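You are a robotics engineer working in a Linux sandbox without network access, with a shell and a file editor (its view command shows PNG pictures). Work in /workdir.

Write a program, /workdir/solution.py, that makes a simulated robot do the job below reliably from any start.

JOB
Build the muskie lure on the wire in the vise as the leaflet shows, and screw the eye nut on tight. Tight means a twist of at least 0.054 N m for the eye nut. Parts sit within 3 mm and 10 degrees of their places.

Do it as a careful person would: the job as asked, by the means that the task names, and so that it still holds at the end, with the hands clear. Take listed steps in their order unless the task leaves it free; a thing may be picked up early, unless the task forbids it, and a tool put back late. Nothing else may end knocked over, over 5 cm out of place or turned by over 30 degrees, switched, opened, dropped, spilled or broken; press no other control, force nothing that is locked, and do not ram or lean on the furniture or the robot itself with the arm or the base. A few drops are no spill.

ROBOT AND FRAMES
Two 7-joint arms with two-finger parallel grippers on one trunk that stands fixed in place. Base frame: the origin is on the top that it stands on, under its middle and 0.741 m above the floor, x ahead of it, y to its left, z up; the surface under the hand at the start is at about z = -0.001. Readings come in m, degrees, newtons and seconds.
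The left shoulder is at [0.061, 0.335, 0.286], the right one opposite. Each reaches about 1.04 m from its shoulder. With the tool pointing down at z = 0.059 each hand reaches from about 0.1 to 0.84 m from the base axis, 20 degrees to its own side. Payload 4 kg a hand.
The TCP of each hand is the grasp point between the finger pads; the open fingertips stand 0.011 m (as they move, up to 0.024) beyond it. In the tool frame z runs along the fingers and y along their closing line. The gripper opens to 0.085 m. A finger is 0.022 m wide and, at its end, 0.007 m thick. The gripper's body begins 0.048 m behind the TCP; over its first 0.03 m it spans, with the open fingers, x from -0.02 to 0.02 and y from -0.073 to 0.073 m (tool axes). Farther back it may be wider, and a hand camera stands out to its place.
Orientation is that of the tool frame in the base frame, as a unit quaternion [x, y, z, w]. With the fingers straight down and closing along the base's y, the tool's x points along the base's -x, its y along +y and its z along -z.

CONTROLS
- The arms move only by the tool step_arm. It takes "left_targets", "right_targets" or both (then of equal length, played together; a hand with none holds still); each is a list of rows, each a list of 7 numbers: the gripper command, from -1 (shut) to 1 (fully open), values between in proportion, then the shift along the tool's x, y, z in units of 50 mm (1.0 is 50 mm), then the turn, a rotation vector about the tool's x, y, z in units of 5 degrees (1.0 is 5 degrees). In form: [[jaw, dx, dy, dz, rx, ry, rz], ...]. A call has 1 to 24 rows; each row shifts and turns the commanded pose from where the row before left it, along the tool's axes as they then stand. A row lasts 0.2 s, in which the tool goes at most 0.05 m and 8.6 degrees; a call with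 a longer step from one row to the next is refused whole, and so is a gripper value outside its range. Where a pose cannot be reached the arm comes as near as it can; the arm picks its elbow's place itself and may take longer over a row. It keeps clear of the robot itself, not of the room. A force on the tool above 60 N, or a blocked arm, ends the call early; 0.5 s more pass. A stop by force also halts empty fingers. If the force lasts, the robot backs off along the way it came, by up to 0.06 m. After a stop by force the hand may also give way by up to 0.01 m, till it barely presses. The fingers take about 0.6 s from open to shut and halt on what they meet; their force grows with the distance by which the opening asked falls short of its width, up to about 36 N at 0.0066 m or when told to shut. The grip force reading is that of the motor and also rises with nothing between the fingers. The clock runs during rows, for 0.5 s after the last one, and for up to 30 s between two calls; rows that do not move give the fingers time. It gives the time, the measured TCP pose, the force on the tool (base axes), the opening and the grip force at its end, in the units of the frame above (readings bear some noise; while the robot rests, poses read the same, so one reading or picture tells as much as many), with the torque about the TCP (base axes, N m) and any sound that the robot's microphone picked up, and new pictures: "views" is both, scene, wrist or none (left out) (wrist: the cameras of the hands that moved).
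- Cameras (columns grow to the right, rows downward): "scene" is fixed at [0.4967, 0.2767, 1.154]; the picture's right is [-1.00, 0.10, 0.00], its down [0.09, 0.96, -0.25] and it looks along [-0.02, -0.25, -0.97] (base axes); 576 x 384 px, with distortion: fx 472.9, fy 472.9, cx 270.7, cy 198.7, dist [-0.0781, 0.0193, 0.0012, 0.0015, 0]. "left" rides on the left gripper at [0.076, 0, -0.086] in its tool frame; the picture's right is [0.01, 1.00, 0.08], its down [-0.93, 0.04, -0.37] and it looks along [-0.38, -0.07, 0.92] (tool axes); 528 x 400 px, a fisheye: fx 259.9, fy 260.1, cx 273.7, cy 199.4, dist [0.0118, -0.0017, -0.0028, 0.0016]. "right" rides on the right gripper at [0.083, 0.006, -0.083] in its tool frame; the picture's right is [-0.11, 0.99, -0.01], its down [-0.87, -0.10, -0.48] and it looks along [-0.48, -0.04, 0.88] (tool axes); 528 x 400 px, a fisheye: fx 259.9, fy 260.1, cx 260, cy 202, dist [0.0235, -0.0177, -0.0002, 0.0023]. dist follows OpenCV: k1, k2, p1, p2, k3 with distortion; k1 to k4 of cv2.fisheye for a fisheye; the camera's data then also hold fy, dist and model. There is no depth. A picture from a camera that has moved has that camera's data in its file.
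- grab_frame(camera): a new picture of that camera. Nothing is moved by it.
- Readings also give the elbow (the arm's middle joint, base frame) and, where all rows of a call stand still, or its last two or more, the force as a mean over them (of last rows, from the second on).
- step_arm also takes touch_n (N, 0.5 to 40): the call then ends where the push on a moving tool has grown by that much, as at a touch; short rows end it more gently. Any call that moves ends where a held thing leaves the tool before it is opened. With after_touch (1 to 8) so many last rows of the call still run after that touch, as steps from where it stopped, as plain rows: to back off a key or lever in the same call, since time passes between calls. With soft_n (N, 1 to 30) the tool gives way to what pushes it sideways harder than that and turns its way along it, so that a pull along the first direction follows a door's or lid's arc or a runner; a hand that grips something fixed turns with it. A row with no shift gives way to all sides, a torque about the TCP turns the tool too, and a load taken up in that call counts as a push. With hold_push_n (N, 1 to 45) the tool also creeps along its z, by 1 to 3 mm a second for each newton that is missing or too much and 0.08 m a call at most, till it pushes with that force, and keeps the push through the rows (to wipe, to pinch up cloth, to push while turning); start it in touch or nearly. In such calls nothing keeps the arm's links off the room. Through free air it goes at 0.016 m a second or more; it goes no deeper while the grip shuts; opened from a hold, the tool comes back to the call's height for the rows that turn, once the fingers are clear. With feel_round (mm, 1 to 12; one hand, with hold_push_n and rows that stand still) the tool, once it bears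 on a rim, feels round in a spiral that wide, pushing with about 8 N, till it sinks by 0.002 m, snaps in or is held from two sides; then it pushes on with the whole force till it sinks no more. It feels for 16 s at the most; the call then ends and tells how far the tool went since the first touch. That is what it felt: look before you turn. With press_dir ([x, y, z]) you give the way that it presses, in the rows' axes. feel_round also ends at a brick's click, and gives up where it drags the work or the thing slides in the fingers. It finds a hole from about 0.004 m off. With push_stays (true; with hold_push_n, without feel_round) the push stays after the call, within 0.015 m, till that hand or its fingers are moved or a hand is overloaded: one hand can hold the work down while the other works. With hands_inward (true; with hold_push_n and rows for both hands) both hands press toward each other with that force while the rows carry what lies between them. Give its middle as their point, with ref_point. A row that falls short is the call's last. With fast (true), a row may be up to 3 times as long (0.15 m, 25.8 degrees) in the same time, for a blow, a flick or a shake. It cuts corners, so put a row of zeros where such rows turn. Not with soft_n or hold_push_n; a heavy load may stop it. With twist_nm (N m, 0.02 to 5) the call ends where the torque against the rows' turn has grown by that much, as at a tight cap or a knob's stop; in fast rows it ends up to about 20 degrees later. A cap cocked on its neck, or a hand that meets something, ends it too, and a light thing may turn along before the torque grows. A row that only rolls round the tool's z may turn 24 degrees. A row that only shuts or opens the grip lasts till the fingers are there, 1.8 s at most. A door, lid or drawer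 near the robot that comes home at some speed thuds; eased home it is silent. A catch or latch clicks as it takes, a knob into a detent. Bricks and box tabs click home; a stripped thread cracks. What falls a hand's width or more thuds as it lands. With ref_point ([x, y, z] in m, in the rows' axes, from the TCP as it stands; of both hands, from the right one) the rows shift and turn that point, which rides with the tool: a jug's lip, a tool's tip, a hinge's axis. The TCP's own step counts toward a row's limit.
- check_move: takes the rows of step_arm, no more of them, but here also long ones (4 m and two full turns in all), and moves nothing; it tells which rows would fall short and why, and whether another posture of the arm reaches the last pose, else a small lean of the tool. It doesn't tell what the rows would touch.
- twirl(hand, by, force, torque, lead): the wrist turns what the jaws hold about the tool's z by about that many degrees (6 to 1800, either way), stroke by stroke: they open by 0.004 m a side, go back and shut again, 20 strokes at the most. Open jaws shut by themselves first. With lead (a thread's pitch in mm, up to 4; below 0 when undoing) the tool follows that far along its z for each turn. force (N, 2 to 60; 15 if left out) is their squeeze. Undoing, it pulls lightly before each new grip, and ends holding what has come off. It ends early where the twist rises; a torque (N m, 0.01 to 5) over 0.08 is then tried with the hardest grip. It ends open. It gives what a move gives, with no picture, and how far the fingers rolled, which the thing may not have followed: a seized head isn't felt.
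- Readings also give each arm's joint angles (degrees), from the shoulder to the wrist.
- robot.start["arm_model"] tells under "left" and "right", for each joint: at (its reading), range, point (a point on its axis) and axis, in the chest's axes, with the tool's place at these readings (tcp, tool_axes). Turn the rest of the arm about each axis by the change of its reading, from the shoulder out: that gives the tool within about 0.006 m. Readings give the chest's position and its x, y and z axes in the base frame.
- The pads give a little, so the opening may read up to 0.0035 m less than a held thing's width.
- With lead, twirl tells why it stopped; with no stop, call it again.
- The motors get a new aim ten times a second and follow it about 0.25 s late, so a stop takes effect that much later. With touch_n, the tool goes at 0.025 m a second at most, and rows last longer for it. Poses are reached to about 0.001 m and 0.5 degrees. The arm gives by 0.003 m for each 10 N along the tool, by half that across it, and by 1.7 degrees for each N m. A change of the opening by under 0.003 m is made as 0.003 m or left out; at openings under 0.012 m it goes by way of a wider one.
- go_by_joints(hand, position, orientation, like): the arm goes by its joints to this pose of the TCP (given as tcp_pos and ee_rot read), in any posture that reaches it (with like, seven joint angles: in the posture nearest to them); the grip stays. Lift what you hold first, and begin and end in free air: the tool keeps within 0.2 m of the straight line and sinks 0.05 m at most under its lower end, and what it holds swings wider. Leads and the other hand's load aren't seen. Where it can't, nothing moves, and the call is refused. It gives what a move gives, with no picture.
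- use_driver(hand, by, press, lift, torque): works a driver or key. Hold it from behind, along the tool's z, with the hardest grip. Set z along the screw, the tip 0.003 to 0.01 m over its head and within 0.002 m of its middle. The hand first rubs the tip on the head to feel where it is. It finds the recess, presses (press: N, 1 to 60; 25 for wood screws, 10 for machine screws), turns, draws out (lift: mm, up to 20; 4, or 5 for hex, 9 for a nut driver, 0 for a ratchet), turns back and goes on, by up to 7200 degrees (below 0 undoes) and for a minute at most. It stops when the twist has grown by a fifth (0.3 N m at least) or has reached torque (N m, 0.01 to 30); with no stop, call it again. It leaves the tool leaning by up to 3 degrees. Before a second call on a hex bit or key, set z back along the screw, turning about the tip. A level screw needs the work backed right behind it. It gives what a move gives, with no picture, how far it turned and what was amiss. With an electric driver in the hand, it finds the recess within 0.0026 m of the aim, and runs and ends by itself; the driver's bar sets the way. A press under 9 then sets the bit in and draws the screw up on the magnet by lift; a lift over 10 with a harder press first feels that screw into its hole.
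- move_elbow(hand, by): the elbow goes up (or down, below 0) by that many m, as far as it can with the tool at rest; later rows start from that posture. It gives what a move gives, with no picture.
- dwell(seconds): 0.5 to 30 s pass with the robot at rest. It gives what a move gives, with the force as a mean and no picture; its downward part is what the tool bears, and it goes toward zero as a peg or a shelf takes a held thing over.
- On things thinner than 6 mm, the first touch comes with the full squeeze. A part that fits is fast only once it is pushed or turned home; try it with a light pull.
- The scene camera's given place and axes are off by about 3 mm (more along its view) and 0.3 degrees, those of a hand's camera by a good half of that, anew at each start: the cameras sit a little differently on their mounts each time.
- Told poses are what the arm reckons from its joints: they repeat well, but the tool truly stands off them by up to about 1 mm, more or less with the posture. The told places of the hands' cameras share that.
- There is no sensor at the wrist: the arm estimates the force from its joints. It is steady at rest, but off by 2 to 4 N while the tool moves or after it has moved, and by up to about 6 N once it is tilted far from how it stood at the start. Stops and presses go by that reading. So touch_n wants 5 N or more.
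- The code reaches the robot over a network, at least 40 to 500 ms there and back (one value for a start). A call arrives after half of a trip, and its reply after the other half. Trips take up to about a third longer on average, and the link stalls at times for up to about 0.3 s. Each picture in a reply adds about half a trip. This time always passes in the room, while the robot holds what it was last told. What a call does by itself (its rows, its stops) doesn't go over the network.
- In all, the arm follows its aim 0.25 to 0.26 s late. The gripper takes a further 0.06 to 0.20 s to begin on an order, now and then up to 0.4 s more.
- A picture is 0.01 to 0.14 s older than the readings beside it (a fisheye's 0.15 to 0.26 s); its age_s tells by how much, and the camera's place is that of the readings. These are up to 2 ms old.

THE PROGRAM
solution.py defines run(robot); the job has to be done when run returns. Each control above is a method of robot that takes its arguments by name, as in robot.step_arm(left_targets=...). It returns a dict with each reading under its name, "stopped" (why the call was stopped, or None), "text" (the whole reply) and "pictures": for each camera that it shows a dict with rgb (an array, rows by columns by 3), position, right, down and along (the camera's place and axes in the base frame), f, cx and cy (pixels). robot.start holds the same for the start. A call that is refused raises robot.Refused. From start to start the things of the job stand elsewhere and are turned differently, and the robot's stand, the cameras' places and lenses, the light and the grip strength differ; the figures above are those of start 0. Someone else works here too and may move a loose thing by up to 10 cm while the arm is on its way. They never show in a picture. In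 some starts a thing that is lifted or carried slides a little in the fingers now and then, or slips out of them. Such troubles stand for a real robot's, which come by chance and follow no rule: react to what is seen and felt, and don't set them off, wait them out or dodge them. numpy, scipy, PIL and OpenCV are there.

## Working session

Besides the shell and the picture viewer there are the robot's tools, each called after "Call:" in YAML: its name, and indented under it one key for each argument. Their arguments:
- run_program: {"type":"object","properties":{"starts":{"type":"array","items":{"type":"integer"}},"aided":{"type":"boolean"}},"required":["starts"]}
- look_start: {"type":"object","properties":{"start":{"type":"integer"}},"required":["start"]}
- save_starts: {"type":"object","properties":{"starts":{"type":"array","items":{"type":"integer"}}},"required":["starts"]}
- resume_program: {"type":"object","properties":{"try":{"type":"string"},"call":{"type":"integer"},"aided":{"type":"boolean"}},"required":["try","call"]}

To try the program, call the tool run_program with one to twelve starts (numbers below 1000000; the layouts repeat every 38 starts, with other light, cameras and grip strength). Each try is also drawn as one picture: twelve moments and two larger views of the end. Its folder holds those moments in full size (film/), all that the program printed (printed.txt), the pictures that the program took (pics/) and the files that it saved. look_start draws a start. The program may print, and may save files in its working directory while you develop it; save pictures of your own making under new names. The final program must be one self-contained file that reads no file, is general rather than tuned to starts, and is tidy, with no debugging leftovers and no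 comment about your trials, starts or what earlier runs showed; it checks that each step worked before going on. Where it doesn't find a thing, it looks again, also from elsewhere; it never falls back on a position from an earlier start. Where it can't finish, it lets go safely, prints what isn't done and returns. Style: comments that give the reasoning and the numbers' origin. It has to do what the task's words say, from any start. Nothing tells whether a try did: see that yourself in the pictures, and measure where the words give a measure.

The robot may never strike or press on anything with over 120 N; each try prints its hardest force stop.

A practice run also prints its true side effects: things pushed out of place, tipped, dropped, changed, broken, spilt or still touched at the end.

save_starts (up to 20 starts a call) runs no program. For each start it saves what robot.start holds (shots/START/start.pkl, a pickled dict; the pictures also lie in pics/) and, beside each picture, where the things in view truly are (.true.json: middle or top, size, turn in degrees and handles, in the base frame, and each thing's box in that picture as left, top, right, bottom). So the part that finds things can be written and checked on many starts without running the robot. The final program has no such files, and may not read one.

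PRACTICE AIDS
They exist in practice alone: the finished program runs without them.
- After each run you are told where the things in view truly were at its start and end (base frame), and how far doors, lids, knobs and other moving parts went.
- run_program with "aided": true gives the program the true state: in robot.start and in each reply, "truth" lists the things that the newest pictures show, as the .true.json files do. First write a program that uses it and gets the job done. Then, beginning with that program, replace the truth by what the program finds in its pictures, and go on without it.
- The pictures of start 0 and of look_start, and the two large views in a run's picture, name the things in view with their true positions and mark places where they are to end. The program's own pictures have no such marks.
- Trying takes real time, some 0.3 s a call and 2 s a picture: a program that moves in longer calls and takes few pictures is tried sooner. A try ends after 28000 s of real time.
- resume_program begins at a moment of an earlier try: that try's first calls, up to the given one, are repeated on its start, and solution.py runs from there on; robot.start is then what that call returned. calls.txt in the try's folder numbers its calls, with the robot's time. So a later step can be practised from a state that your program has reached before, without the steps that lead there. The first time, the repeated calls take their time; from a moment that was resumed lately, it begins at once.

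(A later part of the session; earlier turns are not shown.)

```bash
cd /workdir; cat dev/build.sh; dev/build.sh; cp solution.py dev/final_v2.py; cat src/1_geometry.py src/2_things.py
```

```text
#!/bin/sh
# usage: build.sh [extra files]  -> solution.py
cd /workdir && cat src/[0-9]_*.py "$@" > solution.py
"""Build the muskie lure on the wire in the vise and screw the eye nut on tight."""
import copy
import itertools
from collections import Counter
from dataclasses import dataclass
from functools import cached_property
from typing import NamedTuple

import cv2
import numpy as np
from numpy.linalg import inv, norm
from scipy.optimize import least_squares
from scipy.spatial.transform import Rotation

MM = 0.001
UP = np.array([0.0, 0.0, 1.0])


class Trouble(Exception):
    """A step did not work; the message says what was seen or felt."""


class NoWay(Trouble):
    """An arm can't get to a place, and has not moved."""


# ---------------------------------------------------------------- geometry
# Poses are 4 x 4 matrices, lengths are metres and angles degrees.

def frame(place=(0, 0, 0), axes=np.eye(3)):
    pose = np.eye(4)
    pose[:3, :3], pose[:3, 3] = axes, place
    return pose


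def shift(x=0.0, y=0.0, z=0.0):
    return frame((x, y, z))


def turn(axis, degrees):
    """A turn about "x", "y" or "z"; an array of angles gives a stack of poses."""
    i, j = {"x": (1, 2), "y": (2, 0), "z": (0, 1)}[axis]
    cos, sin = np.cos(np.radians(degrees)), np.sin(np.radians(degrees))
    pose = np.zeros(np.shape(degrees) + (4, 4)) + np.eye(4)
    pose[..., i, i], pose[..., j, j], pose[..., j, i], pose[..., i, j] = cos, cos, sin, -sin
    return pose


def scaled(pose, size):
    return pose @ np.diag([size, size, size, 1])


def apply(pose, points):
    return np.asarray(points) @ pose[:3, :3].T + pose[:3, 3]


def unit(vectors):
    return vectors / (norm(vectors, axis=-1, keepdims=True) + 1e-12)


def turn_between(first, second):
    """Rotation vector in degrees from one pose to another, in the first one's axes."""
    return Rotation.from_matrix(first[:3, :3].T @ second[:3, :3]).as_rotvec(degrees=True)


def are_close(first, second, metres, degrees):
    return norm((first - second)[:3, 3]) < metres and norm(turn_between(first, second)) < degrees


def bearing(vector):
    return np.degrees(np.arctan2(vector[1], vector[0]))


def lean_of(pose):
    return np.degrees(np.arccos(np.clip(pose[2, 2], -1, 1)))


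def pointing(heading, tilt):
    """Tool axes with a level closing line: the camera is on the side of `heading`, and
    the fingers swing from straight down towards that side by `tilt`."""
    return turn("z", heading) @ turn("x", 180) @ turn("y", tilt)


def box(x, y, z):
    """The matrix that maps the cube [-1, 1]^3 onto a box. Each span is in millimetres,
    either (from, to) or a half width."""
    spans = MM * np.array([(-s, s) if np.isscalar(s) else s for s in (x, y, z)], float)
    return frame(spans.mean(axis=1), np.diag(np.ptp(spans, axis=1) / 2))


def beam(start, end, half_width):
    """A box of square section from one point to another."""
    along = np.subtract(end, start)
    across = unit(np.cross(along, (0.01, 0, 1)))
    axes = [half_width * across, half_width * np.cross(unit(along), across), along / 2]
    return frame(np.add(start, end) / 2, np.transpose(axes))


def post(radius, heights):
    """Four boxes that make an eight-sided post."""
    return turn("z", [0, 45, 90, 135]) @ box(radius, radius * np.tan(np.pi / 8), heights)


def grown(boxes, margin):
    boxes = np.array(boxes)
    boxes[..., :3, :3] *= 1 + margin / norm(boxes[..., :3, :3], axis=-2, keepdims=True)
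    return boxes


def corners(one_box):
    return apply(one_box, list(itertools.product((-1, 1), repeat=3)))


def heights_of(boxes):
    """The lowest and the highest level of each box."""
    half = abs(boxes[:, 2, :3]).sum(axis=1)
    return boxes[:, 2, 3] - half, boxes[:, 2, 3] + half


def distances(points, boxes):
    """From each point to each box."""
    halves = norm(boxes[:, :3, :3], axis=1)[..., None]
    outside = abs(boxes[:, :3, :3].swapaxes(1, 2) / halves @ (points.T - boxes[:, :3, 3:])) - halves
    return norm(np.maximum(outside, 0), axis=1).T


def gap(first, second):
    """Least clearance between two sets of boxes by the separating axis test: never more
    than the true distance, and negative where they overlap."""
    edges_a, edges_b = first[:, :3, :3].swapaxes(1, 2), second[:, :3, :3].swapaxes(1, 2)
    apart = first[:, None, :3, 3] - second[None, :, :3, 3]
    # A ball round each first box rules most pairs out cheaply; gaps over 5 cm never matter.
    rough = distances(first[:, :3, 3], second) - norm(edges_a, axis=(1, 2))[:, None]
    i, j = np.nonzero(rough < 0.05)
    a, b = edges_a[i], edges_b[j]
    crossed = np.cross(unit(a)[:, :, None], unit(b)[:, None]).reshape(-1, 9, 3) + 1e-7
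    axes = unit(np.concatenate([a, b, crossed], axis=1))
    reach = abs(axes @ np.concatenate([a, b], axis=1).swapaxes(1, 2)).sum(axis=-1)
    return (abs(axes @ apart[i, j, :, None])[..., 0] - reach).max(axis=-1).min(initial=0.05)


def hidden(points, eye, boxes):
    """Whether a box lies on the line from the eye to each point."""
    behind = False
    for to_cube in inv(boxes):
        start = apply(to_cube, eye)
        way = apply(to_cube, points) - start + 1e-9
        enter, leave = (-np.sign(way) - start) / way, (np.sign(way) - start) / way
        behind = behind | (enter.max(axis=-1, initial=0) < leave.min(axis=-1, initial=1))
    return behind


# ---------------------------------------------------------------- the robot's shape
# The chain of robot.start["arm_model"] in closed form: the joints turn alternately about
# z and y, and the two arms mirror each other.
SIDE = {"left": 1, "right": -1}
JOINT_SIGNS = {"left": np.array([-1, 1, 1, 1, 1, 1, 1]), "right": np.array([1, 1, -1, 1, -1, 1, -1])}
JOINT_LOW = np.array([-175, -126, -175, 2, -175, -117, -175])
JOINT_HIGH = np.array([175, 126, 175, 145, 175, 117, 175])
SHOULDER = {hand: np.array([0.06, 0.33 * side, 0.2859]) for hand, side in SIDE.items()}
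UPPER_ARM, FOREARM, WRIST_TO_TCP = 0.42076, 0.31436, 0.3096
SHOULDER_OFFSET, ELBOW_OFFSET = 0.01175, 0.01275


def forward(hand, joints):
    """The tool's pose and the places of the elbow and the wrist."""
    q, side = joints * JOINT_SIGNS[hand], SIDE[hand]
    about_z, about_y = turn("z", q + [0, 0, 0, 0, 0, 0, 180]), turn("y", q)
    elbow = (frame(SHOULDER[hand]) @ about_z[0] @ about_y[1]
             @ shift(0, side * SHOULDER_OFFSET, UPPER_ARM) @ about_z[2])
    wrist = elbow @ about_y[3] @ shift(0, -side * ELBOW_OFFSET, FOREARM)
    tool = wrist @ about_z[4] @ about_y[5] @ about_z[6] @ shift(z=WRIST_TO_TCP)
    return tool, elbow[:3, 3], wrist[:3, 3]


def postures(hand, tool, swivels=(0, 15, -15, 35, -35, 60, -60)):
    """Joint angles that reach a pose, one row for each swivel of the upper arm away from
    the wrist's bearing and each bend of the wrist; rows out of reach hold NaN."""
    side = SIDE[hand]
    wrist = apply(tool, (0, 0, -WRIST_TO_TCP)) - SHOULDER[hand]
    q1 = bearing(wrist) + np.repeat(swivels, 2)
    bend = np.tile((1, -1), len(swivels))
    v = wrist @ turn("z", q1)[:, :3, :3] - (0, side * SHOULDER_OFFSET, 0)
    square = (v ** 2).sum(axis=1) + UPPER_ARM ** 2 - FOREARM ** 2 - ELBOW_OFFSET ** 2
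    with np.errstate(invalid="ignore"):
        q2 = np.degrees(np.arctan2(v[:, 0], v[:, 2])
                        - np.arccos(square / (2 * UPPER_ARM * np.hypot(v[:, 0], v[:, 2]))))
        u = np.einsum("ni,nij->nj", v, turn("y", q2)[:, :3, :3]) - (0, 0, UPPER_ARM)
        q4 = np.degrees(np.arccos(u[:, 2] / FOREARM))
    q3 = np.degrees(np.arctan2(u[:, 1], u[:, 0])
                    + np.arctan2(side * ELBOW_OFFSET, FOREARM * np.sin(np.radians(q4))))
    m = (turn("z", q1) @ turn("y", q2) @ turn("z", q3) @ turn("y", q4)).swapaxes(1, 2) @ tool
    q5 = np.degrees(np.arctan2(bend * m[:, 1, 2], bend * m[:, 0, 2]))
    q6 = bend * np.degrees(np.arccos(np.clip(m[:, 2, 2], -1, 1)))
    q7 = np.degrees(np.arctan2(bend * m[:, 2, 1], -bend * m[:, 2, 0])) - 180
    return (np.stack([q1, q2, q3, q4, q5, q6, q7], axis=1) * JOINT_SIGNS[hand] + 180) % 360 - 180


def joint_room(joints):
    """Degrees to the nearest joint limit or to a straight wrist, where rows follow badly."""
    room = np.minimum(joints - JOINT_LOW, JOINT_HIGH - joints).min(axis=-1)
    return np.nan_to_num(np.minimum(room, abs(joints[..., 5]) - 5), nan=-180)


def fingertip(opening):
    """How far the tips stand beyond the TCP: the linkage's arc from 11 mm open to 24 mm shut."""
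    return 0.024 - 10 * (opening / 2 - 0.0063) ** 2


def finger_boxes(opening):
    """Two pads, then their backs, joints and knuckles, in the tool frame."""
    y, z = opening / 2 / MM, fingertip(opening) / MM
    finger = [box(11, (y, y + 7.5), (z - 37.5, z)),
              box(8, (y + 7, y + 14), (z - 40, z - 8)),
              box(20, (y + 1, y + 33), (z - 62, z - 38)),
              box(20, (6, 56 + 0.4 * y), (-78, z - 55))]
    return np.array([mirror @ piece for piece in finger for mirror in turn("z", [0, 180])])


# Palm, neck, body, plug, camera, its bracket and the wrist module, as the hands see each other.
HAND_BOXES = np.array([box(20, 40, (-78, -48)), box(32, 40, (-100, -78)), box(38, 38, (-310, -100)),
                       box((-58, -30), 18, (-120, -81)), box((62, 104), 22, (-120, -76)),
                       box((36, 90), 20, (-137, -116)), box((0, 80), 46, (-172, -137))])
# The trunk's foot, bracket, pole and head, which the cameras show between the arms.
TRUNK_BOXES = np.array([*post(52, (0, 100)), box((-120, 72), 40, (100, 125)),
                        beam((0, 0, 0.11), (-0.2, 0, 0.99), 0.025), box((-280, -50), 130, (620, 950))])
COLUMN_BOXES = np.array([shift(*place[:2]) @ piece for place in SHOULDER.values()
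                         for piece in (box(50, 50, (0, 350)), box(62, 62, (-10, 8)))])


def hand_boxes(opening):
    """The hand in the tool frame; all but the fingers' ends keeps a little extra room."""
    fingers = finger_boxes(opening)
    return np.vstack([fingers[:4], grown(fingers[4:], 1.5 * MM), grown(HAND_BOXES, 3 * MM)])


def link_boxes(hand, joints):
    """Upper arm and forearm with a little play, as obstacles for the other arm."""
    _, elbow, wrist = forward(hand, joints)
    upper, fore = unit(elbow - SHOULDER[hand]), unit(wrist - elbow)
    return np.array([beam(SHOULDER[hand] + 0.12 * upper, elbow + 0.05 * upper, 0.052),
                     beam(elbow - 0.03 * fore, wrist + 0.045 * fore, 0.052)])


def link_gap(hand, joints, obstacles):
    """Clearance of the upper arm and the forearm: tubes of 46 mm radius that bulge 12 mm to the sides."""
    _, elbow, wrist = forward(hand, joints)
    chain = np.array([0.6 * SHOULDER[hand] + 0.4 * elbow, elbow, wrist])
    links = np.diff(chain, axis=0)
    axis = chain[:2] + np.arange(21)[:, None, None] / 20 * links
    bulge = 0.012 * unit(links[:, (1, 0, 2)] * (1, -1, 0))
    near = obstacles[heights_of(obstacles)[1] > chain[:, 2].min() - 0.1]
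    return distances(np.reshape([axis - bulge, axis + bulge], (-1, 3)), near).min() - 0.046


# ---------------------------------------------------------------- the things' shapes
# Millimetres at nominal size, read off rectified close-ups. A shape is a list of groups of
# like colour; a group is a list of convex pieces, and a piece is a cloud of points.

def lathe(*profile):
    """Points of a body turned about z, from (radius, height) pairs."""
    around = np.radians(np.arange(0, 360, 15))
    return MM * np.array([(r * np.cos(a), r * np.sin(a), z) for r, z in profile for a in around])


SEAT_HEIGHT, WIRE_HEIGHT, WIRE_RADIUS = 43, 211, 1.5
VISE_FOOT, VISE_TABS = box(35, 30, (0, 10)), box(57, 12, (0, 4))
VISE_BOXES = np.array([VISE_FOOT, VISE_TABS, box(52, 4.5, (0, 7)),      # with the tabs' bolts
                       box(14, 12, (0, 31)), box(7, 33, (0, 26)),       # jaws and clamp screw
                       box(9, 7, (0, SEAT_HEIGHT))])                    # the wire's eye and stop
WIRE_BOX = box(WIRE_RADIUS, WIRE_RADIUS, (0, WIRE_HEIGHT))
VISE_SHAPE = [[corners(VISE_FOOT), corners(VISE_TABS)], [lathe((6.5, SEAT_HEIGHT - 2), (6.5, SEAT_HEIGHT))]]
BOARD_BOX = box(84.5, 74.5, (0, 14))
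PEG_PLACES, SHORT_PEG, TALL_PEG = [(x, y) for x in (-45, 45) for y in (-40, 40)], 22, 43
LEAFLET_BOX = turn("x", 60) @ box(207, (0, 300), 1)   # origin: middle of its lower edge
LEAFLET_STAND = box(190, (75, 195), (0, 130))
BOARD_SHAPE, LEAFLET_SHAPE = [[corners(BOARD_BOX)]], [[corners(LEAFLET_BOX)]]


@dataclass(eq=False)
class Kind:
    """A kind of part. Its origin is the lower mouth of its bore, and z runs up the wire."""
    name: str
    shape: list
    tint: tuple         # log(red / green) and log(blue / green), less those of the table's wood
    width: float        # between the pads
    pinches: list       # (x, z) at which the pads take it; all but the first are for tight corners
    rests: list         # leans at which it can lie, the usual one first: about y, or a propeller's x
    best_tilt: float    # of the tool, with the part upright
    across: tuple = (1, 1, 0)   # how much of a closing line along its x, y and z outlasts the squeeze
    reversible: bool = False    # whether both its ends are alike
    mouth: float = 3.4          # radius of the bore's countersink

    @cached_property
    def points(self):
        return np.vstack(self.shape[0])

    @cached_property
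    def height(self):
        return self.points[:, 2].max()

    @cached_property
    def length(self):
        return np.ptp(self.points, axis=0).max()

    @cached_property
    def hull(self):
        return box(*np.transpose([self.points.min(axis=0), self.points.max(axis=0)]) / MM)

    @cached_property
    def is_flat(self):
        return self.across[0] < 1

    def face(self, upper):
        """The shape of a flat end: its rim and the countersink."""
        if self is NUT:
            return []
        z = self.height * upper
        return [[self.points[np.isclose(self.points[:, 2], z)]], [lathe((self.mouth, z / MM))]]


@dataclass(eq=False)
class Part:
    kind: Kind
    pose: np.ndarray
    size: float

    def moved_by(self, move):
        return Part(self.kind, move @ self.pose, self.size)

    def spun(self, degrees):
        return Part(self.kind, self.pose @ turn("z", degrees), self.size)

    def pinch(self, number=0):
        x, z = self.kind.pinches[number]
        return apply(self.model, (MM * x, 0, MM * z))

    def ledge(self, pinch):
        """How high over its foot the pads land: at the top of a propeller's hub, that is on the blades."""
        return 8 * MM * (pinch > 0 and self.kind in PROPELLERS and not self.is_on_edge)

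    def across(self, pinch=0):
        return np.array((1, 0.9, 0.9) if self.is_on_edge else (1, 1, 0) if self.ledge(pinch) else self.kind.across)

    @property
    def model(self):
        return scaled(self.pose, self.size)

    @property
    def middle(self):
        return apply(self.model, self.kind.height / 2 * UP)

    @property
    def points(self):
        return apply(self.model, self.kind.points)

    @property
    def bottom(self):
        return self.points[:, 2].min()

    @property
    def hull(self):
        return self.model @ self.kind.hull

    @property
    def is_on_edge(self):
        """A propeller that has fallen so can be swung upright only by its blades' tips."""
        return self.kind in PROPELLERS and abs(self.pose[2, 2]) < 0.6

    @property
    def width(self):
        return self.size * (self.kind.length if self.is_on_edge else MM * self.kind.width)

    @property
    def is_propped(self):
        """Whether it leans on something."""
        return min(abs(lean_of(self.pose) - lean) for lean in self.kind.rests) > 4


def bead(radius, height):
    return [[lathe(*((radius * (1 - 0.23 * t * t), height * (1 + t) / 2) for t in np.linspace(-1, 1, 5)))]]


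def propeller(reach, breadth):
    """A hub and two flat oval blades, pitched against each other."""
    oval = lathe((1, -0.4), (1, 0.4)) * ((reach - 4) / 2, breadth / 2, 1)
    blade = shift(MM * (reach + 4) / 2, 0, 6 * MM) @ turn("x", 25)
    return [[lathe((6, 0), (6, 12)), apply(blade, oval), apply(turn("z", 180) @ blade, oval)]]


EYE = shift(z=20.5 * MM) @ turn("y", 90)
NUT_SHAPE = [[lathe((6.8, 0), (6.8, 8.5), (5, 11)), apply(EYE, lathe((10.7, -2), (10.7, 2)))],
             [apply(EYE, lathe((5.2, -0.1), (5.2, 0.1)))]]   # the second group is its hole
NUT_MOUTH = 2.4   # how far it sinks onto the tip before its thread begins
BRASS = (0.06, -0.35)
# At 25 degrees of tilt the wire passes between the palm and the camera, so a part can be led
# down it, and the camera looks into the bore. The tall body shows its foot only to an upright
# tool. At -60 degrees the camera looks level at the nut, and so sees how far it has sunk.
GREEN_BEAD = Kind("green bead", bead(8.4, 14), (-0.6, -0.05), 16.8, [(0, 7), (0, 11)], [0, 90], 25, reversible=True)
BRASS_BEAD = Kind("brass bead", bead(7.3, 11), BRASS, 14.6, [(0, 5.5), (0, 9)], [0, 90], 25, reversible=True)
COPPER_PROPELLER = Kind("copper propeller", propeller(26, 14), (0.3, -0.2), 12,
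                        [(0, 6), (0, 11)], [0, 81], 25, across=(0.4, 1, 0), reversible=True)
STEEL_PROPELLER = Kind("steel propeller", propeller(38, 18), (-0.13, 0.1), 12,
                       [(0, 6), (0, 11)], [0, 68], 25, across=(0.4, 1, 0), reversible=True)
BODY = Kind("spotted body", [[lathe((6, 0), (9.7, 12), (12.4, 26), (14.2, 40), (15, 55), (14, 70))]],
            (0, -0.8), 30, [(0, 58), (0, 40)], [0, 86, 180], 0, mouth=4.2)
HEAD = Kind("red head", [[lathe((14.2, 0), (15, 7), (13.9, 16), (10.9, 24), (6.7, 30))]],
            (0.85, 0), 30, [(0, 7), (0, 13)], [0, 107, 180], 15, mouth=4.2)
NUT = Kind("eye nut", NUT_SHAPE, BRASS, 22, [(0, 20.5), (0, 6)], [103, 0], -60, across=(0, 1, 0.9))
PROPELLERS = COPPER_PROPELLER, STEEL_PROPELLER
# The leaflet's steps 2 to 9, from the bottom up.
LURE = [GREEN_BEAD, COPPER_PROPELLER, BRASS_BEAD, BODY, BRASS_BEAD, HEAD, STEEL_PROPELLER, NUT]
```

```bash
cd /workdir; cat src/8_job.py
```

```text
# ---------------------------------------------------------------- doing the job
DOUBT = 0.004    # heights from the cameras and the arm's own error add up to this at the worst
ASKEW = 5        # degrees, half of what a propeller is allowed
EYE_SPAN = 0.035   # the jaws pass the nut's 22 mm eye however it is turned
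TWIST = 0.1      # N m; well over the 0.054 asked, and enough for twirl to use its hardest grip
PITCH = 0.5      # mm a turn, of the M3 thread on the wire
ATTEMPTS = 8
# Where to try for the tip, in mm away from the camera and across: pictures leave most doubt in
# depth, and the steps are as far as a countersink reaches.
PROBES = 2.2 * np.array([(0, 0), (0, 0), (1, 0), (-1, 0), (0, 1), (0, -1),
                         (1, 1), (-1, -1), (1, -1), (-1, 1), (2, 0), (-2, 0)])


class Job(Planner):
    def __init__(self, robot):
        super().__init__(robot)
        self.vacant = []   # parts that a close look did not find where they were thought to lie

    # ---- taking and laying down

    def relocate(self, views, part):
        """Take a part's pose anew from close views. The newest has to show it: it may have been moved."""
        spread = (2, 2, 1.5, *[5 * part.is_propped] * 2, 6, 1)
        seen = fitted(views, part, spread, (6, 4, 3, 2))
        score = likeness(views[-1:], seen)[0]
        # One view from above hardly tells how a round part stands, so that is doubted only if it fits badly.
        if len(views) == 1 and (part.kind.is_flat or score < 0.6):
            score, seen = likeliest([(score + 0.03, seen), match(views, self.bench, part.kind, part.middle)])
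        if score < FITS:
            self.vacant = [part]
            raise Trouble(f"the {part.kind.name} is not where it was seen")
        part.pose = seen.pose

    def approach(self, part, grip):
        """Look at a part from above and from near by; tells whether the grip still suits it."""
        arm, views = grip.arm, []
        self.misses.append(grasp_of(part, grip))   # till the part is lifted
        arm.grip(span_of(part, grasp_of(part, grip), grip.bite, grip.pinch))
        self.go(arm, grip.joints)
        for stage in range(2):
            planned = grasp_of(part, grip)
            arm.move(self.way_in(planned)[stage])
            views.append(arm.look())
            self.relocate(views, part)
            if norm(part.middle - self.bench.vise[:3, 3]) < 0.09:
                self.sight_wire([view.without(part) for view in views])
            if (not are_close(planned, grasp_of(part, grip), 0.012, 15)
                    or self.rated(part, grip, arm.obstacles(but=part)).joints is None):
                arm.move(self.way_in(planned)[0])
                return False
        return True

    def pick(self, part, grip):
        """Small parts give the pads only a few millimetres, so the pads feel for the surface,
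        which also tells the part's true height, and a last look centres them."""
        arm, grasp = grip.arm, grasp_of(part, grip)
        arm.move(shift(z=DOUBT) @ grasp @ shift(z=-0.018), step=0.012)
        if arm.feel_to(shift(z=DOUBT) @ grasp):
            raise Trouble(f"the hand met something on its way down to the {part.kind.name}")
        surface = part.bottom + part.ledge(grip.pinch)
        room = arm.pad_corners[:, 2].min() - surface
        landed = arm.ease_to(shift(z=-DOUBT - (room + 2 * MM) * (room < 0.013)) @ arm.pose)
        if landed and room < 0.013 and not self.bench.is_by_step(np.vstack([arm.pad_corners, part.points])):
            part.pose = shift(z=np.clip(arm.pad_corners[:, 2].min() - surface, -DOUBT, DOUBT)) @ part.pose
        part.pose = fitted([arm.look()], part, (1.2, 1.2, 0.3, 0, 0, 3, 0), (4, 3, 2)).pose
        # The tips advance as the jaws shut, which must not drive them into the surface.
        advance = (fingertip(arm.opening) - fingertip(part.width)) * arm.pose[2, 2] * landed
        grasp = grasp_of(part, grip)
        grasp[2, 3] = arm.pose[2, 3] + advance
        if not are_close(grasp, arm.pose, 0.8 * MM, 3):
            arm.move(shift(z=2 * MM) @ arm.pose, shift(z=2 * MM) @ grasp, grasp)
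        arm.grip(0)
        arm.held = squeezed(part, arm.pose, grip.pinch)
        self.loose.remove(part)
        self.check_jaws(arm)
        arm.move(shift(z=0.01) @ arm.pose, step=0.004)
        arm.rise()
        self.check_jaws(arm)
        self.misses.pop()

    def set_down(self, arm):
        part, down, joints = self.plan_setting_down(arm)
        arm.travel(joints)
        arm.move(shift(z=DOUBT + 2 * MM) @ down, step=0.02)
        self.check_jaws(arm)
        arm.ease_to(shift(z=-2 * DOUBT) @ down)
        arm.let_go()
        self.loose.append(part)
        arm.move(*self.way_in(shift(z=MM) @ arm.pose)[::-1], step=0.015)

    def move_aside(self, part):
        """Lay a part where there is room. If it is hemmed in by others, those go first."""
        for _ in range(ATTEMPTS):
            near = sorted((other for other in self.loose if norm(other.middle - part.middle) < 0.1),
                          key=lambda other: norm(other.middle - part.middle))
            moved_part, grip = next(((other, grip) for other in near if (grip := self.any_grip(other))), (None, None))
            if grip is None:
                break
            if self.approach(moved_part, grip):
                self.pick(moved_part, grip)
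                self.set_down(grip.arm)
                if moved_part is part:
                    return
        raise Trouble(f"no arm can take the {part.kind.name}")

    def make_room(self):
        """Parts that the growing lure would shut in are moved while they can be."""
        for part in list(self.loose):
            if part in self.loose and self.is_shut_in_later(part):
                self.move_aside(part)

    def check_jaws(self, arm):
        if arm.opening < 2 * MM:
            raise Trouble(f"the jaws are shut without the {arm.held.kind.name}")

    # ---- threading

    def take_aim(self, arm, views):
        """See how the part sits in the jaws by now, and give the tip's place in the same views."""
        self.check_jaws(arm)
        share, held = fit_in_hand(views, arm.held)
        if share < FITS or abs(arm.opening - held.moved_by(arm.pose).width) > 3.5 * MM:
            raise Trouble(f"the {held.kind.name} does not sit squarely in the jaws")
        arm.held = held
        return self.sight_wire([view.without(held.moved_by(view.tool)) for view in views])

    def hover(self, arm):
        """Bring the held part over the wire; gives its way and the tip. If it has slid in the jaws
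        meanwhile, the way is chosen anew."""
        for _ in range(3):
            planned = arm.held.pose
            way = min(self.ways(arm, arm.held), default=None,
                      key=lambda way: way.cost + 2 * way_cost(arm.joints, way.joints))
            if way is None:
                break
            arm.travel(way.joints)
            over, views = arm.pose, []
            for aside in (-SWAY, SWAY, 0) if arm.held.kind is NUT else (0,):
                arm.move(over @ shift(y=aside))
                views.append(arm.look())
            tip = self.take_aim(arm, views)
            if are_close(planned, arm.held.pose, 4 * MM, 5):
                return way, tip
        raise Trouble(f"the {arm.held.kind.name} can't be brought onto the wire as it is held")

    def find_tip(self, arm, way, tip):
        """Lower the held part till the tip is inside it. If it lands on its rim, look again and
        try beside that. The nut lands either way, so a picture has to tell how far it has sunk."""
        for aside in MM * PROBES:
            aim = tip + apply(turn("z", bearing(arm.pose[:3, 1]) + 90), (*aside, 0))
            touch = holding_at(arm.held, aim, way.yaw)
            arm.move(shift(z=0.007) @ touch, step=0.01)
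            arm.move(shift(z=0.003) @ touch)
            landed = arm.ease_to(shift(z=-0.007) @ touch)
            self.check_jaws(arm)
            if not landed and arm.held.kind is not NUT:
                return
            view = arm.look()
            tip = self.take_aim(arm, [view])
            # Measured square to the line of sight, so that an error in depth does not count.
            sight = unit(tip - view.eye)
            proud = ((arm.pose @ arm.held.pose)[:3, 3] - tip + NUT_MOUTH * MM * UP) @ unit(UP - sight[2] * sight)
            if landed and arm.held.kind is NUT and -NUT_MOUTH < proud / MM < 0.55 * NUT_MOUTH:
                return
            arm.move(shift(z=0.012) @ arm.pose)
        raise Trouble(f"the {arm.held.kind.name} does not go onto the wire")

    def thread(self, arm):
        kind = arm.held.kind
        way, tip = self.hover(arm)
        self.find_tip(arm, way, tip)
        begun, fall = arm.pose, (arm.pose @ arm.held.pose)[2, 3] - way.height
        if kind is not NUT and fall > 2 * MM:
            caught = arm.feel_to(shift(z=-fall) @ begun, step=0.008, newtons=12)
            if caught and begun[2, 3] - arm.pose[2, 3] < kind.height:   # it may be beside the wire, not on it
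                arm.move(shift(z=0.03) @ begun, step=0.01)
                raise Trouble(f"the {kind.name} does not slide down the wire")
        arm.let_go()
        arm.move(arm.pose @ shift(z=-STAND_OFF), step=0.015)
        seated = self.note_if_seated([arm.look()], FITS)
        arm.rise()
        if not seated:
            raise Trouble(f"the {kind.name} does not show in its place on the wire")

    def put_on(self, number):
        """Thread one part. If no grip leads well onto the wire, it is first laid down where it
        can be taken better, and each time that happens a worse grip will do."""
        if len(self.stack) > number:
            return
        limit = AWKWARD
        for _ in range(ATTEMPTS):
            part = next((part for part in self.loose[::-1] if part.kind is LURE[number]), None)
            if part is None:
                raise Trouble(f"the {LURE[number].name} is not to be seen")
            grip = self.best_grip(part, {})
            if grip is None or grip.cost > limit:
                self.move_aside(part)
                limit *= 3
            elif self.approach(part, grip):
                self.pick(part, grip)
                return self.thread(grip.arm)
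        raise Trouble(f"no grip on the {LURE[number].name} leads onto the wire")

    def askew(self, number):
        return (turn_between(self.bench.vise, self.stack[number].pose)[2] + 90) % 180 - 90

    def straighten(self, number):
        """A propeller spins freely, and a fall or a touch may turn it. Jaws that close to a blade's
        breadth turn it into line with themselves, by up to 30 degrees at a time. What one squeeze
        leaves over is made up for in the next."""
        aim = self.askew(number)
        for _ in range(ATTEMPTS):
            propeller, askew = self.stack[number], self.askew(number)
            if abs(askew) < ASKEW:
                return
            aim = np.clip(aim - askew, askew - 30, askew + 30)
            grip, blade = self.blade_grip(propeller, propeller.spun(aim - askew))
            if grip is None:
                return
            arm, expected = grip.arm, self.bench.tip
            arm.grip(span_of(blade, blade.pose, grip.bite))
            self.go(arm, grip.joints)
            arm.move(self.way_in(grasp_of(blade, grip))[1])
            over, near, grasp = self.way_in(frame(self.sight_wire([arm.look()]) - expected) @ grasp_of(blade, grip))
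            if not arm.feel_to(grasp):
                arm.grip(span_of(blade, blade.pose, grip.bite._replace(play=1)))
                arm.let_go()
            arm.move(near, step=0.015)
            self.stack[number] = fit_on_wire([arm.look()], propeller, self.stack)[1]
            arm.move(over)
            arm.rise()

    # ---- the nut

    def over_nut(self, arm):
        """Cost, joint angles and grasp for taking the eye by its flats from above, with the wrist
        wound as far back as it goes. The tips reach 6 mm past the eye's middle, short of the collar."""
        nut, plans = self.stack[-1], []
        for heading in (0, 180):
            grasp = frame(nut.pinch(), nut.pose[:3, :3]) @ pointing(heading, 0) @ shift(z=-0.018)
            cost, joints = arm.reach([shift(z=0.03) @ grasp, grasp], hand_boxes(EYE_SPAN), arm.obstacles(but=nut))
            plans.append((cost + (0 if joints is None else joints[6] * JOINT_SIGNS[arm.hand][6] / 40), joints, grasp))
        return min(plans, key=lambda plan: plan[0])

    def stroke(self, arm):
        """Turn the nut by about half a turn; gives the degrees and whether it met its stop. twirl
        feels that well, but opens too little to go back round the eye, so the hand goes back over it."""
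        nut, grasp = self.stack[-1], self.over_nut(arm)[2]
        arm.move(shift(z=0.004) @ grasp, step=0.01)
        arm.move(grasp)
        by = float(np.clip(130 - arm.joints[6] * JOINT_SIGNS[arm.hand][6], 60, 240))
        reply = self.call("twirl", hand=arm.hand, by=by, force=15, torque=TWIST, lead=PITCH)
        rolled, stopped = reply["fingers rolled"], reply["stopped"] or ""
        if "nothing" in stopped:   # the eye is only 4 mm thick, so the jaws' own reading has the last word
            arm.grip(0)
            if arm.opening < 2 * MM:
                self.stack.pop()
                raise Trouble("the eye nut has come off the wire")
        nut.pose = nut.spun(turn_between(arm.pose, grasp)[2]).pose
        nut.pose[2, 3] = max(nut.pose[2, 3] - PITCH * MM * rolled / 360, self.bench.tip[2] - 6 * MM)
        arm.grip(EYE_SPAN)
        arm.move(shift(z=0.03) @ arm.pose)
        return rolled, "torque asked for" in stopped

    def tighten(self):
        """Screw the nut on. A stop counts once a fresh grip meets it again at once."""
        self.put_on(LURE.index(NUT))
        arm = min(self.arms.values(), key=lambda arm: self.over_nut(arm)[0] + 5 * arm.parked)
        arm.grip(EYE_SPAN)
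        stopped = False
        for stroke in range(30):   # twice what the 6 turns of thread take
            _, joints, _ = self.over_nut(arm)
            if joints is None:
                raise Trouble("no arm reaches the eye nut from above")
            self.go(arm, joints)
            if stroke == 0:
                self.sight_wire([arm.look()])
            was_stopped, (rolled, stopped) = stopped, self.stroke(arm)
            if was_stopped and stopped and rolled < 45:
                return
        raise Trouble("the eye nut does not come tight")

    def inspect(self, number):
        """Look at a propeller of the finished lure, and turn it back if it has been brushed."""
        views = self.look_at_lure(number)
        self.sight_wire(views)
        score, propeller = fit_on_wire(views, self.stack[number], self.stack)
        if score < FITS:
            raise Trouble(f"the {propeller.kind.name} does not show in its place on the wire")
        self.stack[number] = propeller
        self.straighten(number)
        if abs(self.askew(number)) > 2 * ASKEW:
            raise Trouble(f"the {propeller.kind.name} does not stand along the vise")

    # ---- when something goes wrong

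    def free_hands(self):
        """Get each hand empty and clear of everything. A part that is on the wire stays there."""
        for arm in self.arms.values():
            if arm.held:
                arm.grip(0)
                from_tip = (arm.pose @ arm.held.pose)[:3, 3] - self.bench.tip
                if arm.opening < 2 * MM or (norm(from_tip[:2]) < 6 * MM and from_tip[2] < -5 * MM):
                    arm.let_go()
            arm.rise()
            if arm.held:
                self.set_down(arm)

    def insist(self, step, *arguments):
        """Do a step. After any trouble, things may lie anywhere, so all are looked for anew."""
        for attempt in range(ATTEMPTS):
            try:
                if attempt:
                    self.free_hands()
                    vacant, self.vacant = self.vacant, []
                    if len(self.stack) < len(LURE):
                        self.find_parts(vacant)
                return step(*arguments)
            except (Trouble, self.robot.Refused) as trouble:
                print(f"At {self.readings['time']:.0f} s: {trouble}.")
        raise Trouble(f"{ATTEMPTS} attempts at one step have failed")

    def build(self):
        self.survey()
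        self.insist(self.make_room)
        for number, kind in enumerate(LURE):
            self.insist(self.put_on, number)
            if kind in PROPELLERS:
                self.insist(self.straighten, number)
        self.insist(self.tighten)
        for kind in PROPELLERS:
            self.insist(self.inspect, LURE.index(kind))

    def retire(self):
        """Leave the hands empty and clear. A part for which no place is found is lowered where
        it is, till it touches."""
        for attempt in range(4):
            try:
                for arm in self.arms.values():
                    if arm.held and attempt >= 2:
                        arm.feel_to(shift(z=self.bench.table - arm.pose[2, 3]) @ arm.pose)
                        arm.let_go()
                self.free_hands()
                for arm in self.arms.values():
                    arm.park()
                return
            except (Trouble, self.robot.Refused) as trouble:
                print(f"While the hands withdraw: {trouble}.")


def run(robot):
    job = Job(robot)
    try:
        job.build()
        print("The lure is built and its eye nut is tight.")
    except (Trouble, robot.Refused) as trouble:
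        left = ", ".join(kind.name for kind in LURE[len(job.stack):]) or "none"
        print(f"Not done: {trouble}. Parts not on the wire: {left}.")
    if job.bench:
        job.retire()
```

```bash
cd /workdir; cat src/6_arm.py
```

```text
# ---------------------------------------------------------------- moving an arm
OPEN = 0.085
OVER_PARTS = 0.095   # the body, standing on a board, is the tallest loose thing
STRAINED = 10        # cost of a move by a joint's limit or with a swinging wrist; easy ones cost 0 to 3


def way_cost(start, goal):
    return abs(goal - start).max() / 120


class Arm:
    """One arm. `scene` holds the newest readings and knows what is in the way."""

    def __init__(self, scene, hand):
        self.scene, self.hand = scene, hand
        self.jaw = 1.0
        self.mount_error = np.eye(4)
        self.camera = None    # pose of the camera in the tool frame
        self.held = None      # a Part, with its pose in the tool frame
        self.rest = None      # joint angles at which it is out of the other arm's way

    def reading(self, name):
        return np.array(self.scene.readings[f"{self.hand}_{name}"])

    @property
    def pose(self):
        return frame(self.reading("tcp_pos"), Rotation.from_quat(self.reading("ee_rot")).as_matrix())

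    @property
    def joints(self):
        return self.reading("joint angles")

    @property
    def opening(self):
        return float(self.reading("opening"))

    @property
    def parked(self):
        return abs(self.joints - self.rest)[:4].max() < 10

    @property
    def outfit(self):
        """The hand's boxes and its load's, in the tool frame."""
        return np.array([*hand_boxes(self.opening), *([self.held.hull] if self.held else [])])

    @property
    def pad_corners(self):
        return np.vstack([corners(pad) for pad in self.pose @ finger_boxes(self.opening)[:2]])

    def boxes(self, joints):
        return np.vstack([forward(self.hand, joints)[0] @ hand_boxes(self.opening), link_boxes(self.hand, joints)])

    def obstacles(self, **options):
        """What is in the way once the other arm has parked."""
        other = self.scene.other(self)
        return np.vstack([self.scene.obstacles(**options), other.boxes(other.rest)])

    # ---- straight moves

    def rows(self, goals, step=0.04):
        """Rows from the measured pose through `goals`. Starting from the measured pose makes up
        for whatever the last move fell short."""
        rows, start = [], self.pose
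        for goal in goals:
            way, swing = (goal - start)[:3, 3], turn_between(start, goal)
            count = int(max(norm(way) / step, norm(swing) / 8)) + 1
            for k in range(count):
                axes = start[:3, :3] @ Rotation.from_rotvec(swing * k / count, degrees=True).as_matrix()
                rows.append([self.jaw, *(way @ axes / count / 0.05).tolist(), *(swing / count / 5).tolist()])
            start = goal
        return rows

    def still(self, count):
        return [[self.jaw, 0, 0, 0, 0, 0, 0]] * count

    def play(self, rows, **options):
        """Gives the last reply. Only a guarded move may end early."""
        for first in range(0, len(rows), 24):
            reply = self.scene.call("step_arm", **{f"{self.hand}_targets": rows[first:first + 24]}, **options)
            if reply["stopped"] and "touch_n" not in options:
                raise Trouble(f"the {self.hand} arm was stopped: {reply['stopped']}")
            if reply["stopped"]:
                break
        return reply

    def move(self, *goals, step=0.03):
        self.play(self.rows(goals, step))

    def feel_to(self, goal, step=0.004, newtons=7):
        """Move slowly; tells whether something was touched on the way."""
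        return bool(self.play(self.rows([goal], step), touch_n=newtons)["stopped"])

    def ease_to(self, goal):
        """Sink in tiny steps; tells whether the hand landed on something. The arm gives half a
        millimetre to a newton and its readings show that, so 2 mm of lag is a touch of 4 N, finer
        than the force estimate and too light to shift a part in the fingers."""
        start = self.pose[2, 3]
        rows = self.rows([goal], step=1.3 * MM)
        for done, row in enumerate(rows, 1):
            self.play([row])
            lag = self.pose[2, 3] - start - (goal[2, 3] - start) * done / len(rows)
            if lag > 2 * MM:
                self.move(shift(z=lag) @ self.pose)
                return True
        return False

    def grip(self, opening):
        self.jaw = float(np.clip(2 * opening / OPEN - 1, -1, 1))
        self.scene.call("step_arm", **{f"{self.hand}_targets": self.still(2)})

    def let_go(self):
        self.grip(self.opening + 0.008)
        self.held = None

    def view(self, reply):
        return View(reply["pictures"][self.hand], self.pose, self.opening, self.mount_error)

    def look(self):
        """A picture is a quarter of a second old, so the hand rests first."""
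        return self.view(self.play(self.still(2), views="wrist"))

    # ---- choosing postures

    def reach(self, poses, hand, obstacles):
        """How awkward it is to go through `poses` by straight moves, and the joint angles to begin
        with. The cost is infinite where the arm falls short or would touch something."""
        options = np.array([postures(self.hand, pose) for pose in poses])
        room = joint_room(options).min(axis=0)
        sweeps = np.nan_to_num(abs(np.diff(options, axis=0))).max(axis=(0, 2), initial=0)
        costs = np.maximum(25 - room, 0) / 8 + abs(options[0, :, 2]) / 25 + sweeps / 40
        costs += STRAINED * ((room < 5) | (sweeps > 60))
        costs += np.maximum(abs(options[0, :, 0]) - 100, 0) / 10   # behind the shoulders, the trunk is in the way
        usable = [k for k in np.argsort(costs) if room[k] > 2 and sweeps[k] < 120]
        clearance, tops = np.inf, heights_of(obstacles)[1]
        for pose in poses[::-1] if usable else []:
            # What lies wholly under the hand, as the surface that it picks from, does not count.
            clearance = min(clearance, gap(pose @ hand, obstacles[tops > heights_of(pose @ hand)[0].min()]))
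            if clearance < 0.5 * MM:
                return np.inf, None
        best = np.inf, None
        for k in itertools.takewhile(lambda k: costs[k] < best[0], usable):
            beside = min(link_gap(self.hand, joints, obstacles[1:]) for joints in options[:, k])
            if beside > 0 and costs[k] + 8 * np.exp(-beside / 0.008) < best[0]:
                best = costs[k] + 8 * np.exp(-beside / 0.008), options[0, k]
        return best[0] + 8 * np.exp(-clearance / 0.004), best[1]

    def viewpoint(self, eye, target):
        """Cost and joint angles for looking from `eye` at `target`, over the fingers."""
        wanted = apply(frame(axes=self.camera[:3, :3]) @ turn("x", 8), UP)
        obstacles, best = self.obstacles(in_transit=True), (np.inf, None)
        for heading, tilt in itertools.product(range(0, 360, 20), range(-15, 76, 15)):
            tool = pointing(heading, tilt)
            off = np.degrees(np.arccos(min(unit(target - eye) @ apply(tool, wanted), 1)))
            if off < 25:
                tool[:3, 3] = eye - apply(tool, self.camera[:3, 3])
                cost, joints = self.reach([tool], grown(hand_boxes(OPEN), 0.012), obstacles)
                if joints is not None and cost + off / 15 + way_cost(self.joints, joints) < best[0]:
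                    best = cost + off / 15 + way_cost(self.joints, joints), joints
        return best

    # ---- long moves

    def low_routes(self, start, goal):
        """A load keeps near the straight line, and so low over the table, in case it slips out."""
        def drawn_to(place, joints):
            return least_squares(lambda q: np.append(forward(self.hand, q)[0][:3, 3] - place, (q - joints) / 1500),
                                 np.clip(joints, JOINT_LOW + 3, JOINT_HIGH - 3), bounds=(JOINT_LOW, JOINT_HIGH)).x

        shares = np.linspace(0, 1, int(abs(goal - start).max() / 28) + 2)[1:-1]
        here, there = (forward(self.hand, joints)[0][:3, 3] for joints in (start, goal))
        for lift in (0, 0.04, 0.08, 0.14) if self.held else ():
            yield [start, *(drawn_to(here + share * (there - here) + lift * UP, start + share * (goal - start))
                            for share in shares), goal]

    def route(self, start, goal):
        """Joint angles from `start` to `goal` with straight legs in joint space between them, or None."""
        other = self.scene.other(self)
        obstacles = np.vstack([self.scene.obstacles(in_transit=True), other.boxes(other.joints)])
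        hand = self.outfit

        def clearances(joints):
            return (gap(forward(self.hand, joints)[0] @ hand, obstacles),
                    link_gap(self.hand, joints, obstacles[1:]))

        def free(a, b, room):
            steps = np.linspace(a, b, int(abs(a - b).max() / 1.5) + 2)
            for joints in (*steps[4::8], *steps):
                from_end = min(abs(joints - start).max(), abs(joints - goal).max())
                share = min(from_end / 40, 1)   # the arm needs less room while it leaves or nears an end
                if (clearances(joints) < slack * (1 - share) + room * share).any():
                    return False
            return True

        slack = np.minimum(clearances(start), 0) - 2 * MM   # the boxes are generous, so they may overlap now
        for route in [*self.low_routes(start, goal), [start, goal]]:
            if all(free(a, b, 0.02) for a, b in itertools.pairwise(route)):
                return route
        # Try detours that raise the upper arm and the forearm: short ones, wilder ones, then tighter ones.
        random = self.scene.random
        for room, wild in itertools.product((0.02, 0.005), (5, 15, 30, 50)):
            shares = np.sort(random.random((150, 2, 1)) ** [[2], [0.5]], axis=1)
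            vias = start + shares * (goal - start) + wild * random.normal(size=(150, 2, 7)) * (1, .3, .3, .5, 1, 1, 1)
            vias -= random.random((150, 1, 7)) * (0, 20, 0, 35, 0, 0, 0)
            routes = [[start, *pair, goal] for pair in np.clip(vias, JOINT_LOW + 8, JOINT_HIGH - 8)]
            for route in sorted(routes, key=lambda legs: norm(np.diff(legs, axis=0), axis=1).sum()):
                if all(free(a, b, room) for a, b in itertools.pairwise(route)):
                    return route
        return None

    def swing_to(self, joints):
        """Tells whether the robot took the move."""
        tool = forward(self.hand, joints)[0]
        try:
            reply = self.scene.call("go_by_joints", hand=self.hand, position=tool[:3, 3].tolist(), like=joints.tolist(),
                                    orientation=Rotation.from_matrix(tool[:3, :3]).as_quat().tolist())
        except self.scene.robot.Refused:
            return False
        if reply["stopped"]:
            raise Trouble(f"the {self.hand} arm was stopped: {reply['stopped']}")
        return True

    def travel(self, goal):
        """go_by_joints may stray on a long way, so it gets short pieces. It refuses some that end with
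        a straight wrist; they are made longer, or else rows trace the same path."""
        route = self.route(self.joints, goal)
        if route is None and self.rest is not None:   # from high up, most places are easy to get to
            legs = self.route(self.joints, self.rest), self.route(self.rest, goal)
            route = all(legs) and legs[0] + legs[1][1:]
        if not route:
            raise NoWay(f"the {self.hand} arm finds no free way")
        stops = [joints for a, b in itertools.pairwise(route)
                 for joints in np.linspace(a, b, int(abs(a - b).max() / 50) + 2)[1:]]
        for joints, following in itertools.pairwise([*stops, goal]):
            if not (self.swing_to(joints) or self.swing_to((joints + following) / 2)):
                self.move(*(forward(self.hand, q)[0] for q in np.linspace(self.joints, joints, 9)[1:]))
        if not are_close(self.pose, forward(self.hand, goal)[0], 0.01, 5):
            raise Trouble(f"the {self.hand} arm falls short of its place")

    def rise(self):
        """Up, till the hand and its load are over all loose things and clear of the wire. A hand
        that reaches under something backs out first."""
        bench, pose = self.scene.bench, self.pose
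        lift = bench.table + OVER_PARTS + 0.02 - heights_of(pose @ self.outfit)[0].min()
        if norm(pose[:2, 3] - bench.tip[:2]) < 0.07 and pose[2, 3] > bench.table + SEAT_HEIGHT * MM:
            lift = max(lift, bench.tip[2] + 0.065 - pose[2, 3])
        if lift < 0.005:
            return

        def clearance(start):
            return min(gap(shift(z=z) @ start @ self.outfit, self.scene.obstacles()) for z in np.arange(lift, 0, -0.01))

        backed = pose @ shift(z=-0.04)
        if clearance(pose) < min(clearance(backed), 0) - 2 * MM:
            self.move(backed, step=0.015)
            return self.rise()
        self.move(shift(z=lift) @ pose, step=0.02)

    def choose_rest(self):
        """The hand high over the other arm's reach, and swung outward as far as the wall allows."""
        options = [np.array([heading * SIDE[self.hand], 12, 0, 40, 0, 95, 0]) * JOINT_SIGNS[self.hand]
                   for heading in range(60, -61, -10)]
        self.rest = max(options, key=lambda joints: gap(self.boxes(joints)[:-2], self.scene.obstacles()))

    def park(self):
        if not self.parked:
            self.travel(self.rest)


# ---------------------------------------------------------------- knowing what is where
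UNSEEN = box(2000, 2000, (-500, 190))   # keeps the hands over the leaflet till it has been found
# Rings of places to look down on, as (across, along) the table from the vise, each with how far it
# shows the table. The first holds all that was laid out; a dropped part can roll as far as the wall.
RINGS = [((0.3, 0.48), [(0.1, -0.3), (0.1, -0.1), (0.1, 0.1), (0.1, 0.3),
                        (-0.1, 0.3), (-0.1, 0.1), (-0.1, -0.1), (-0.1, -0.3)]),
         ((0.44, 0.68), [(0, -0.5), (0.3, -0.35), (0.25, 0), (0.3, 0.35), (0, 0.5), (-0.22, 0.2), (-0.22, -0.2)]),
         ((0.56, 0.78), [(0, -0.7), (0.35, -0.6), (0.42, -0.2), (0, -0.2), (0, 0.2), (0.42, 0.2), (0.35, 0.6),
                         (0, 0.7)])]
# Plain parts are sought first; their places are then ruled out for those that could be taken for them.
PLAINEST = [BODY, HEAD, GREEN_BEAD, COPPER_PROPELLER, NUT, BRASS_BEAD, STEEL_PROPELLER]


class Scene:
    """The robot's newest readings and all that its cameras have found."""

    def __init__(self, robot):
        self.robot, self.readings = robot, robot.start
        self.arms = {hand: Arm(self, hand) for hand in SIDE}
        self.random = np.random.default_rng(0)
        self.bench = None
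        self.loose = []   # parts that lie about
        self.stack = []   # parts on the wire

    def call(self, control, **arguments):
        self.readings = getattr(self.robot, control)(**arguments)
        return self.readings

    def other(self, arm):
        return next(each for each in self.arms.values() if each is not arm)

    def obstacles(self, but=None, in_transit=False):
        """All that an arm must not touch, with the table first."""
        boxes = [*(self.bench.boxes() if self.bench else [UNSEEN]), *TRUNK_BOXES, *COLUMN_BOXES,
                 *(grown(part.hull, MM) for part in self.loose + self.stack if part is not but)]
        if in_transit:
            boxes[0] = shift(z=OVER_PARTS) @ boxes[0]
        return np.array(boxes)

    def place_of(self, number):
        """A part of the lure where it belongs. The leaflet's view from above has the propellers
        along the vise."""
        height = SEAT_HEIGHT * MM + sum(kind.height for kind in LURE[:number])
        if LURE[number] is NUT:
            height = (WIRE_HEIGHT - NUT_MOUTH) * MM
        return Part(LURE[number], self.bench.vise @ shift(z=height * self.bench.size), self.bench.size)

    def go(self, arm, joints):
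        """Only one arm works at a time."""
        self.other(arm).park()
        arm.travel(joints)

    def first_look(self, views, aside):
        """Both hands look inward, back and far ahead from about their starting height. Together
        with the starting views that shows all within reach, and each camera in three rolls."""
        for x, heading, tilt in ((0.40, -90, 0), (0.40, 0, 0), (0.56, 0, 45)):
            for arm in sorted(self.arms.values(), key=lambda arm: arm.pose[1, 3] * SIDE[arm.hand]):
                side = SIDE[arm.hand]
                arm.travel(postures(arm.hand, shift(x, aside * side, 0.44) @ pointing(heading * side, tilt))[0])
                views[arm.hand].append(arm.look())

    def correct_cameras(self, views, errors):
        for hand, arm in self.arms.items():
            arm.mount_error = errors[hand] @ arm.mount_error
            arm.camera = arm.mount_error @ inv(views[hand][0].tool) @ views[hand][0].told
            for view in views[hand]:
                view.correct(arm.mount_error)

    def look_from(self, arm, eye, target):
        """A list with the view, or an empty one if the arm can't get its camera there."""
        _, joints = arm.viewpoint(eye, target)
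        if joints is None:
            return []
        try:
            self.go(arm, joints)
        except NoWay:
            return []
        return [arm.look()]

    def look_down_on(self, ring):
        """Each hand's views from over the wire's height; the better placed arm takes each spot."""
        def cost(arm, spot):
            return arm.viewpoint(spot + 0.37 * UP, spot)[0] + 3 * norm(spot - SHOULDER[arm.hand])

        spots = apply(self.bench.middle, [(*spot, 0) for spot in ring])
        chosen = [min(self.arms.values(), key=lambda arm: cost(arm, spot)) for spot in spots]
        return {arm.hand: [view for spot, best in zip(spots, chosen) if best is arm
                           for view in self.look_from(arm, spot + 0.37 * UP, spot)]
                for arm in sorted(self.arms.values(), key=lambda arm: arm.parked)}

    def look_round(self, target, aside, height):
        """Two slanting views of a place, from the handiest sides."""
        over = target * (1, 1, 0) + (self.bench.table + height) * UP
        eyes = [over + apply(turn("z", heading), (aside, 0, 0)) for heading in range(0, 360, 45)]
        options = sorted(itertools.product(self.arms.values(), eyes),
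                         key=lambda option: option[0].viewpoint(option[1], target)[0] + 2 * option[0].parked)
        return list(itertools.islice((view for arm, eye in options for view in self.look_from(arm, eye, target)), 2))

    def look_at_lure(self, number):
        return self.look_round(self.place_of(number).middle, 0.19, 0.3)

    def search(self, views, extent, vacant=()):
        """Add the missing parts that show to the loose ones. A doubtful one gets a closer look."""
        table = Map(views, self.bench, *extent)
        for kind in sorted(self.missing(), key=PLAINEST.index):
            for score, part in table.candidates(kind, [*self.stack, *self.loose, *vacant])[:2]:
                if DOUBTFUL[0] < score < DOUBTFUL[1]:
                    score, part = match(self.look_round(part.middle, 0.08, 0.24) + views, self.bench, kind, part.middle)
                if score > LIKE_ENOUGH:
                    self.loose.append(part)
                    break

    def survey(self):
        """Find the fixed things, how the cameras sit, and the parts."""
        views = {hand: [arm.view(self.robot.start)] for hand, arm in self.arms.items()}
        for aside in (0.16, 0.34):
            self.first_look(views, aside)
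            self.correct_cameras(views, {hand: mount_shift(views[hand]) for hand in views})
            bench = Bench(sum(views.values(), []))
            if bench.is_sure:
                break
        else:
            raise Trouble("the vise, the boards or the leaflet are not to be seen")
        self.bench = bench
        self.correct_cameras(views, bench.refine(views))
        for arm in self.arms.values():
            arm.choose_rest()
        for hand, near in self.look_down_on(RINGS[0][1]).items():
            views[hand] += near
        self.correct_cameras(views, bench.refine(views))
        bench.add_details(sum(views.values(), []))
        self.search(sum(views.values(), []), RINGS[0][0])

    def missing(self):
        """Kinds of the parts that are neither on the wire nor known to lie about."""
        return list((Counter(LURE) - Counter(part.kind for part in self.stack + self.loose)).elements())

    def find_parts(self, vacant):
        """Look for all loose parts anew, in ever wider rings, but not where `vacant` ones were."""
        views, found = [], []
        for (extent, ring), enough in zip(RINGS, (0.6, 0.45, 0.3)):
            views += sum(self.look_down_on(ring).values(), [])
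            self.loose = found
            self.search(views, extent, vacant)
            # The next one may have slipped onto the wire: the likelier, the more table is without it.
            if LURE[len(self.stack)] in self.missing():
                self.note_if_seated(self.look_at_lure(len(self.stack)), enough)
            if not self.missing():
                return

    def sight_wire(self, views):
        """The wire's tip as these views show it. Each posture of an arm is off by its own
        millimetre, so the place is taken anew before each approach."""
        share, offset = fit_lure(views, self.bench, self.stack)
        offset = offset * (share > FITS)
        self.bench.vise = shift(*offset[:2]) @ self.bench.vise
        for part in self.stack:
            part.pose = shift(*offset[:2]) @ part.pose
        return self.bench.tip + offset[2] * UP

    def note_if_seated(self, views, enough):
        """Add the next part to the stack if it shows plainly enough in its place; tells whether it does."""
        score, part = fit_on_wire(views, self.place_of(len(self.stack)), self.stack)
        if score > enough:
            self.stack.append(part)
        return score > enough
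```

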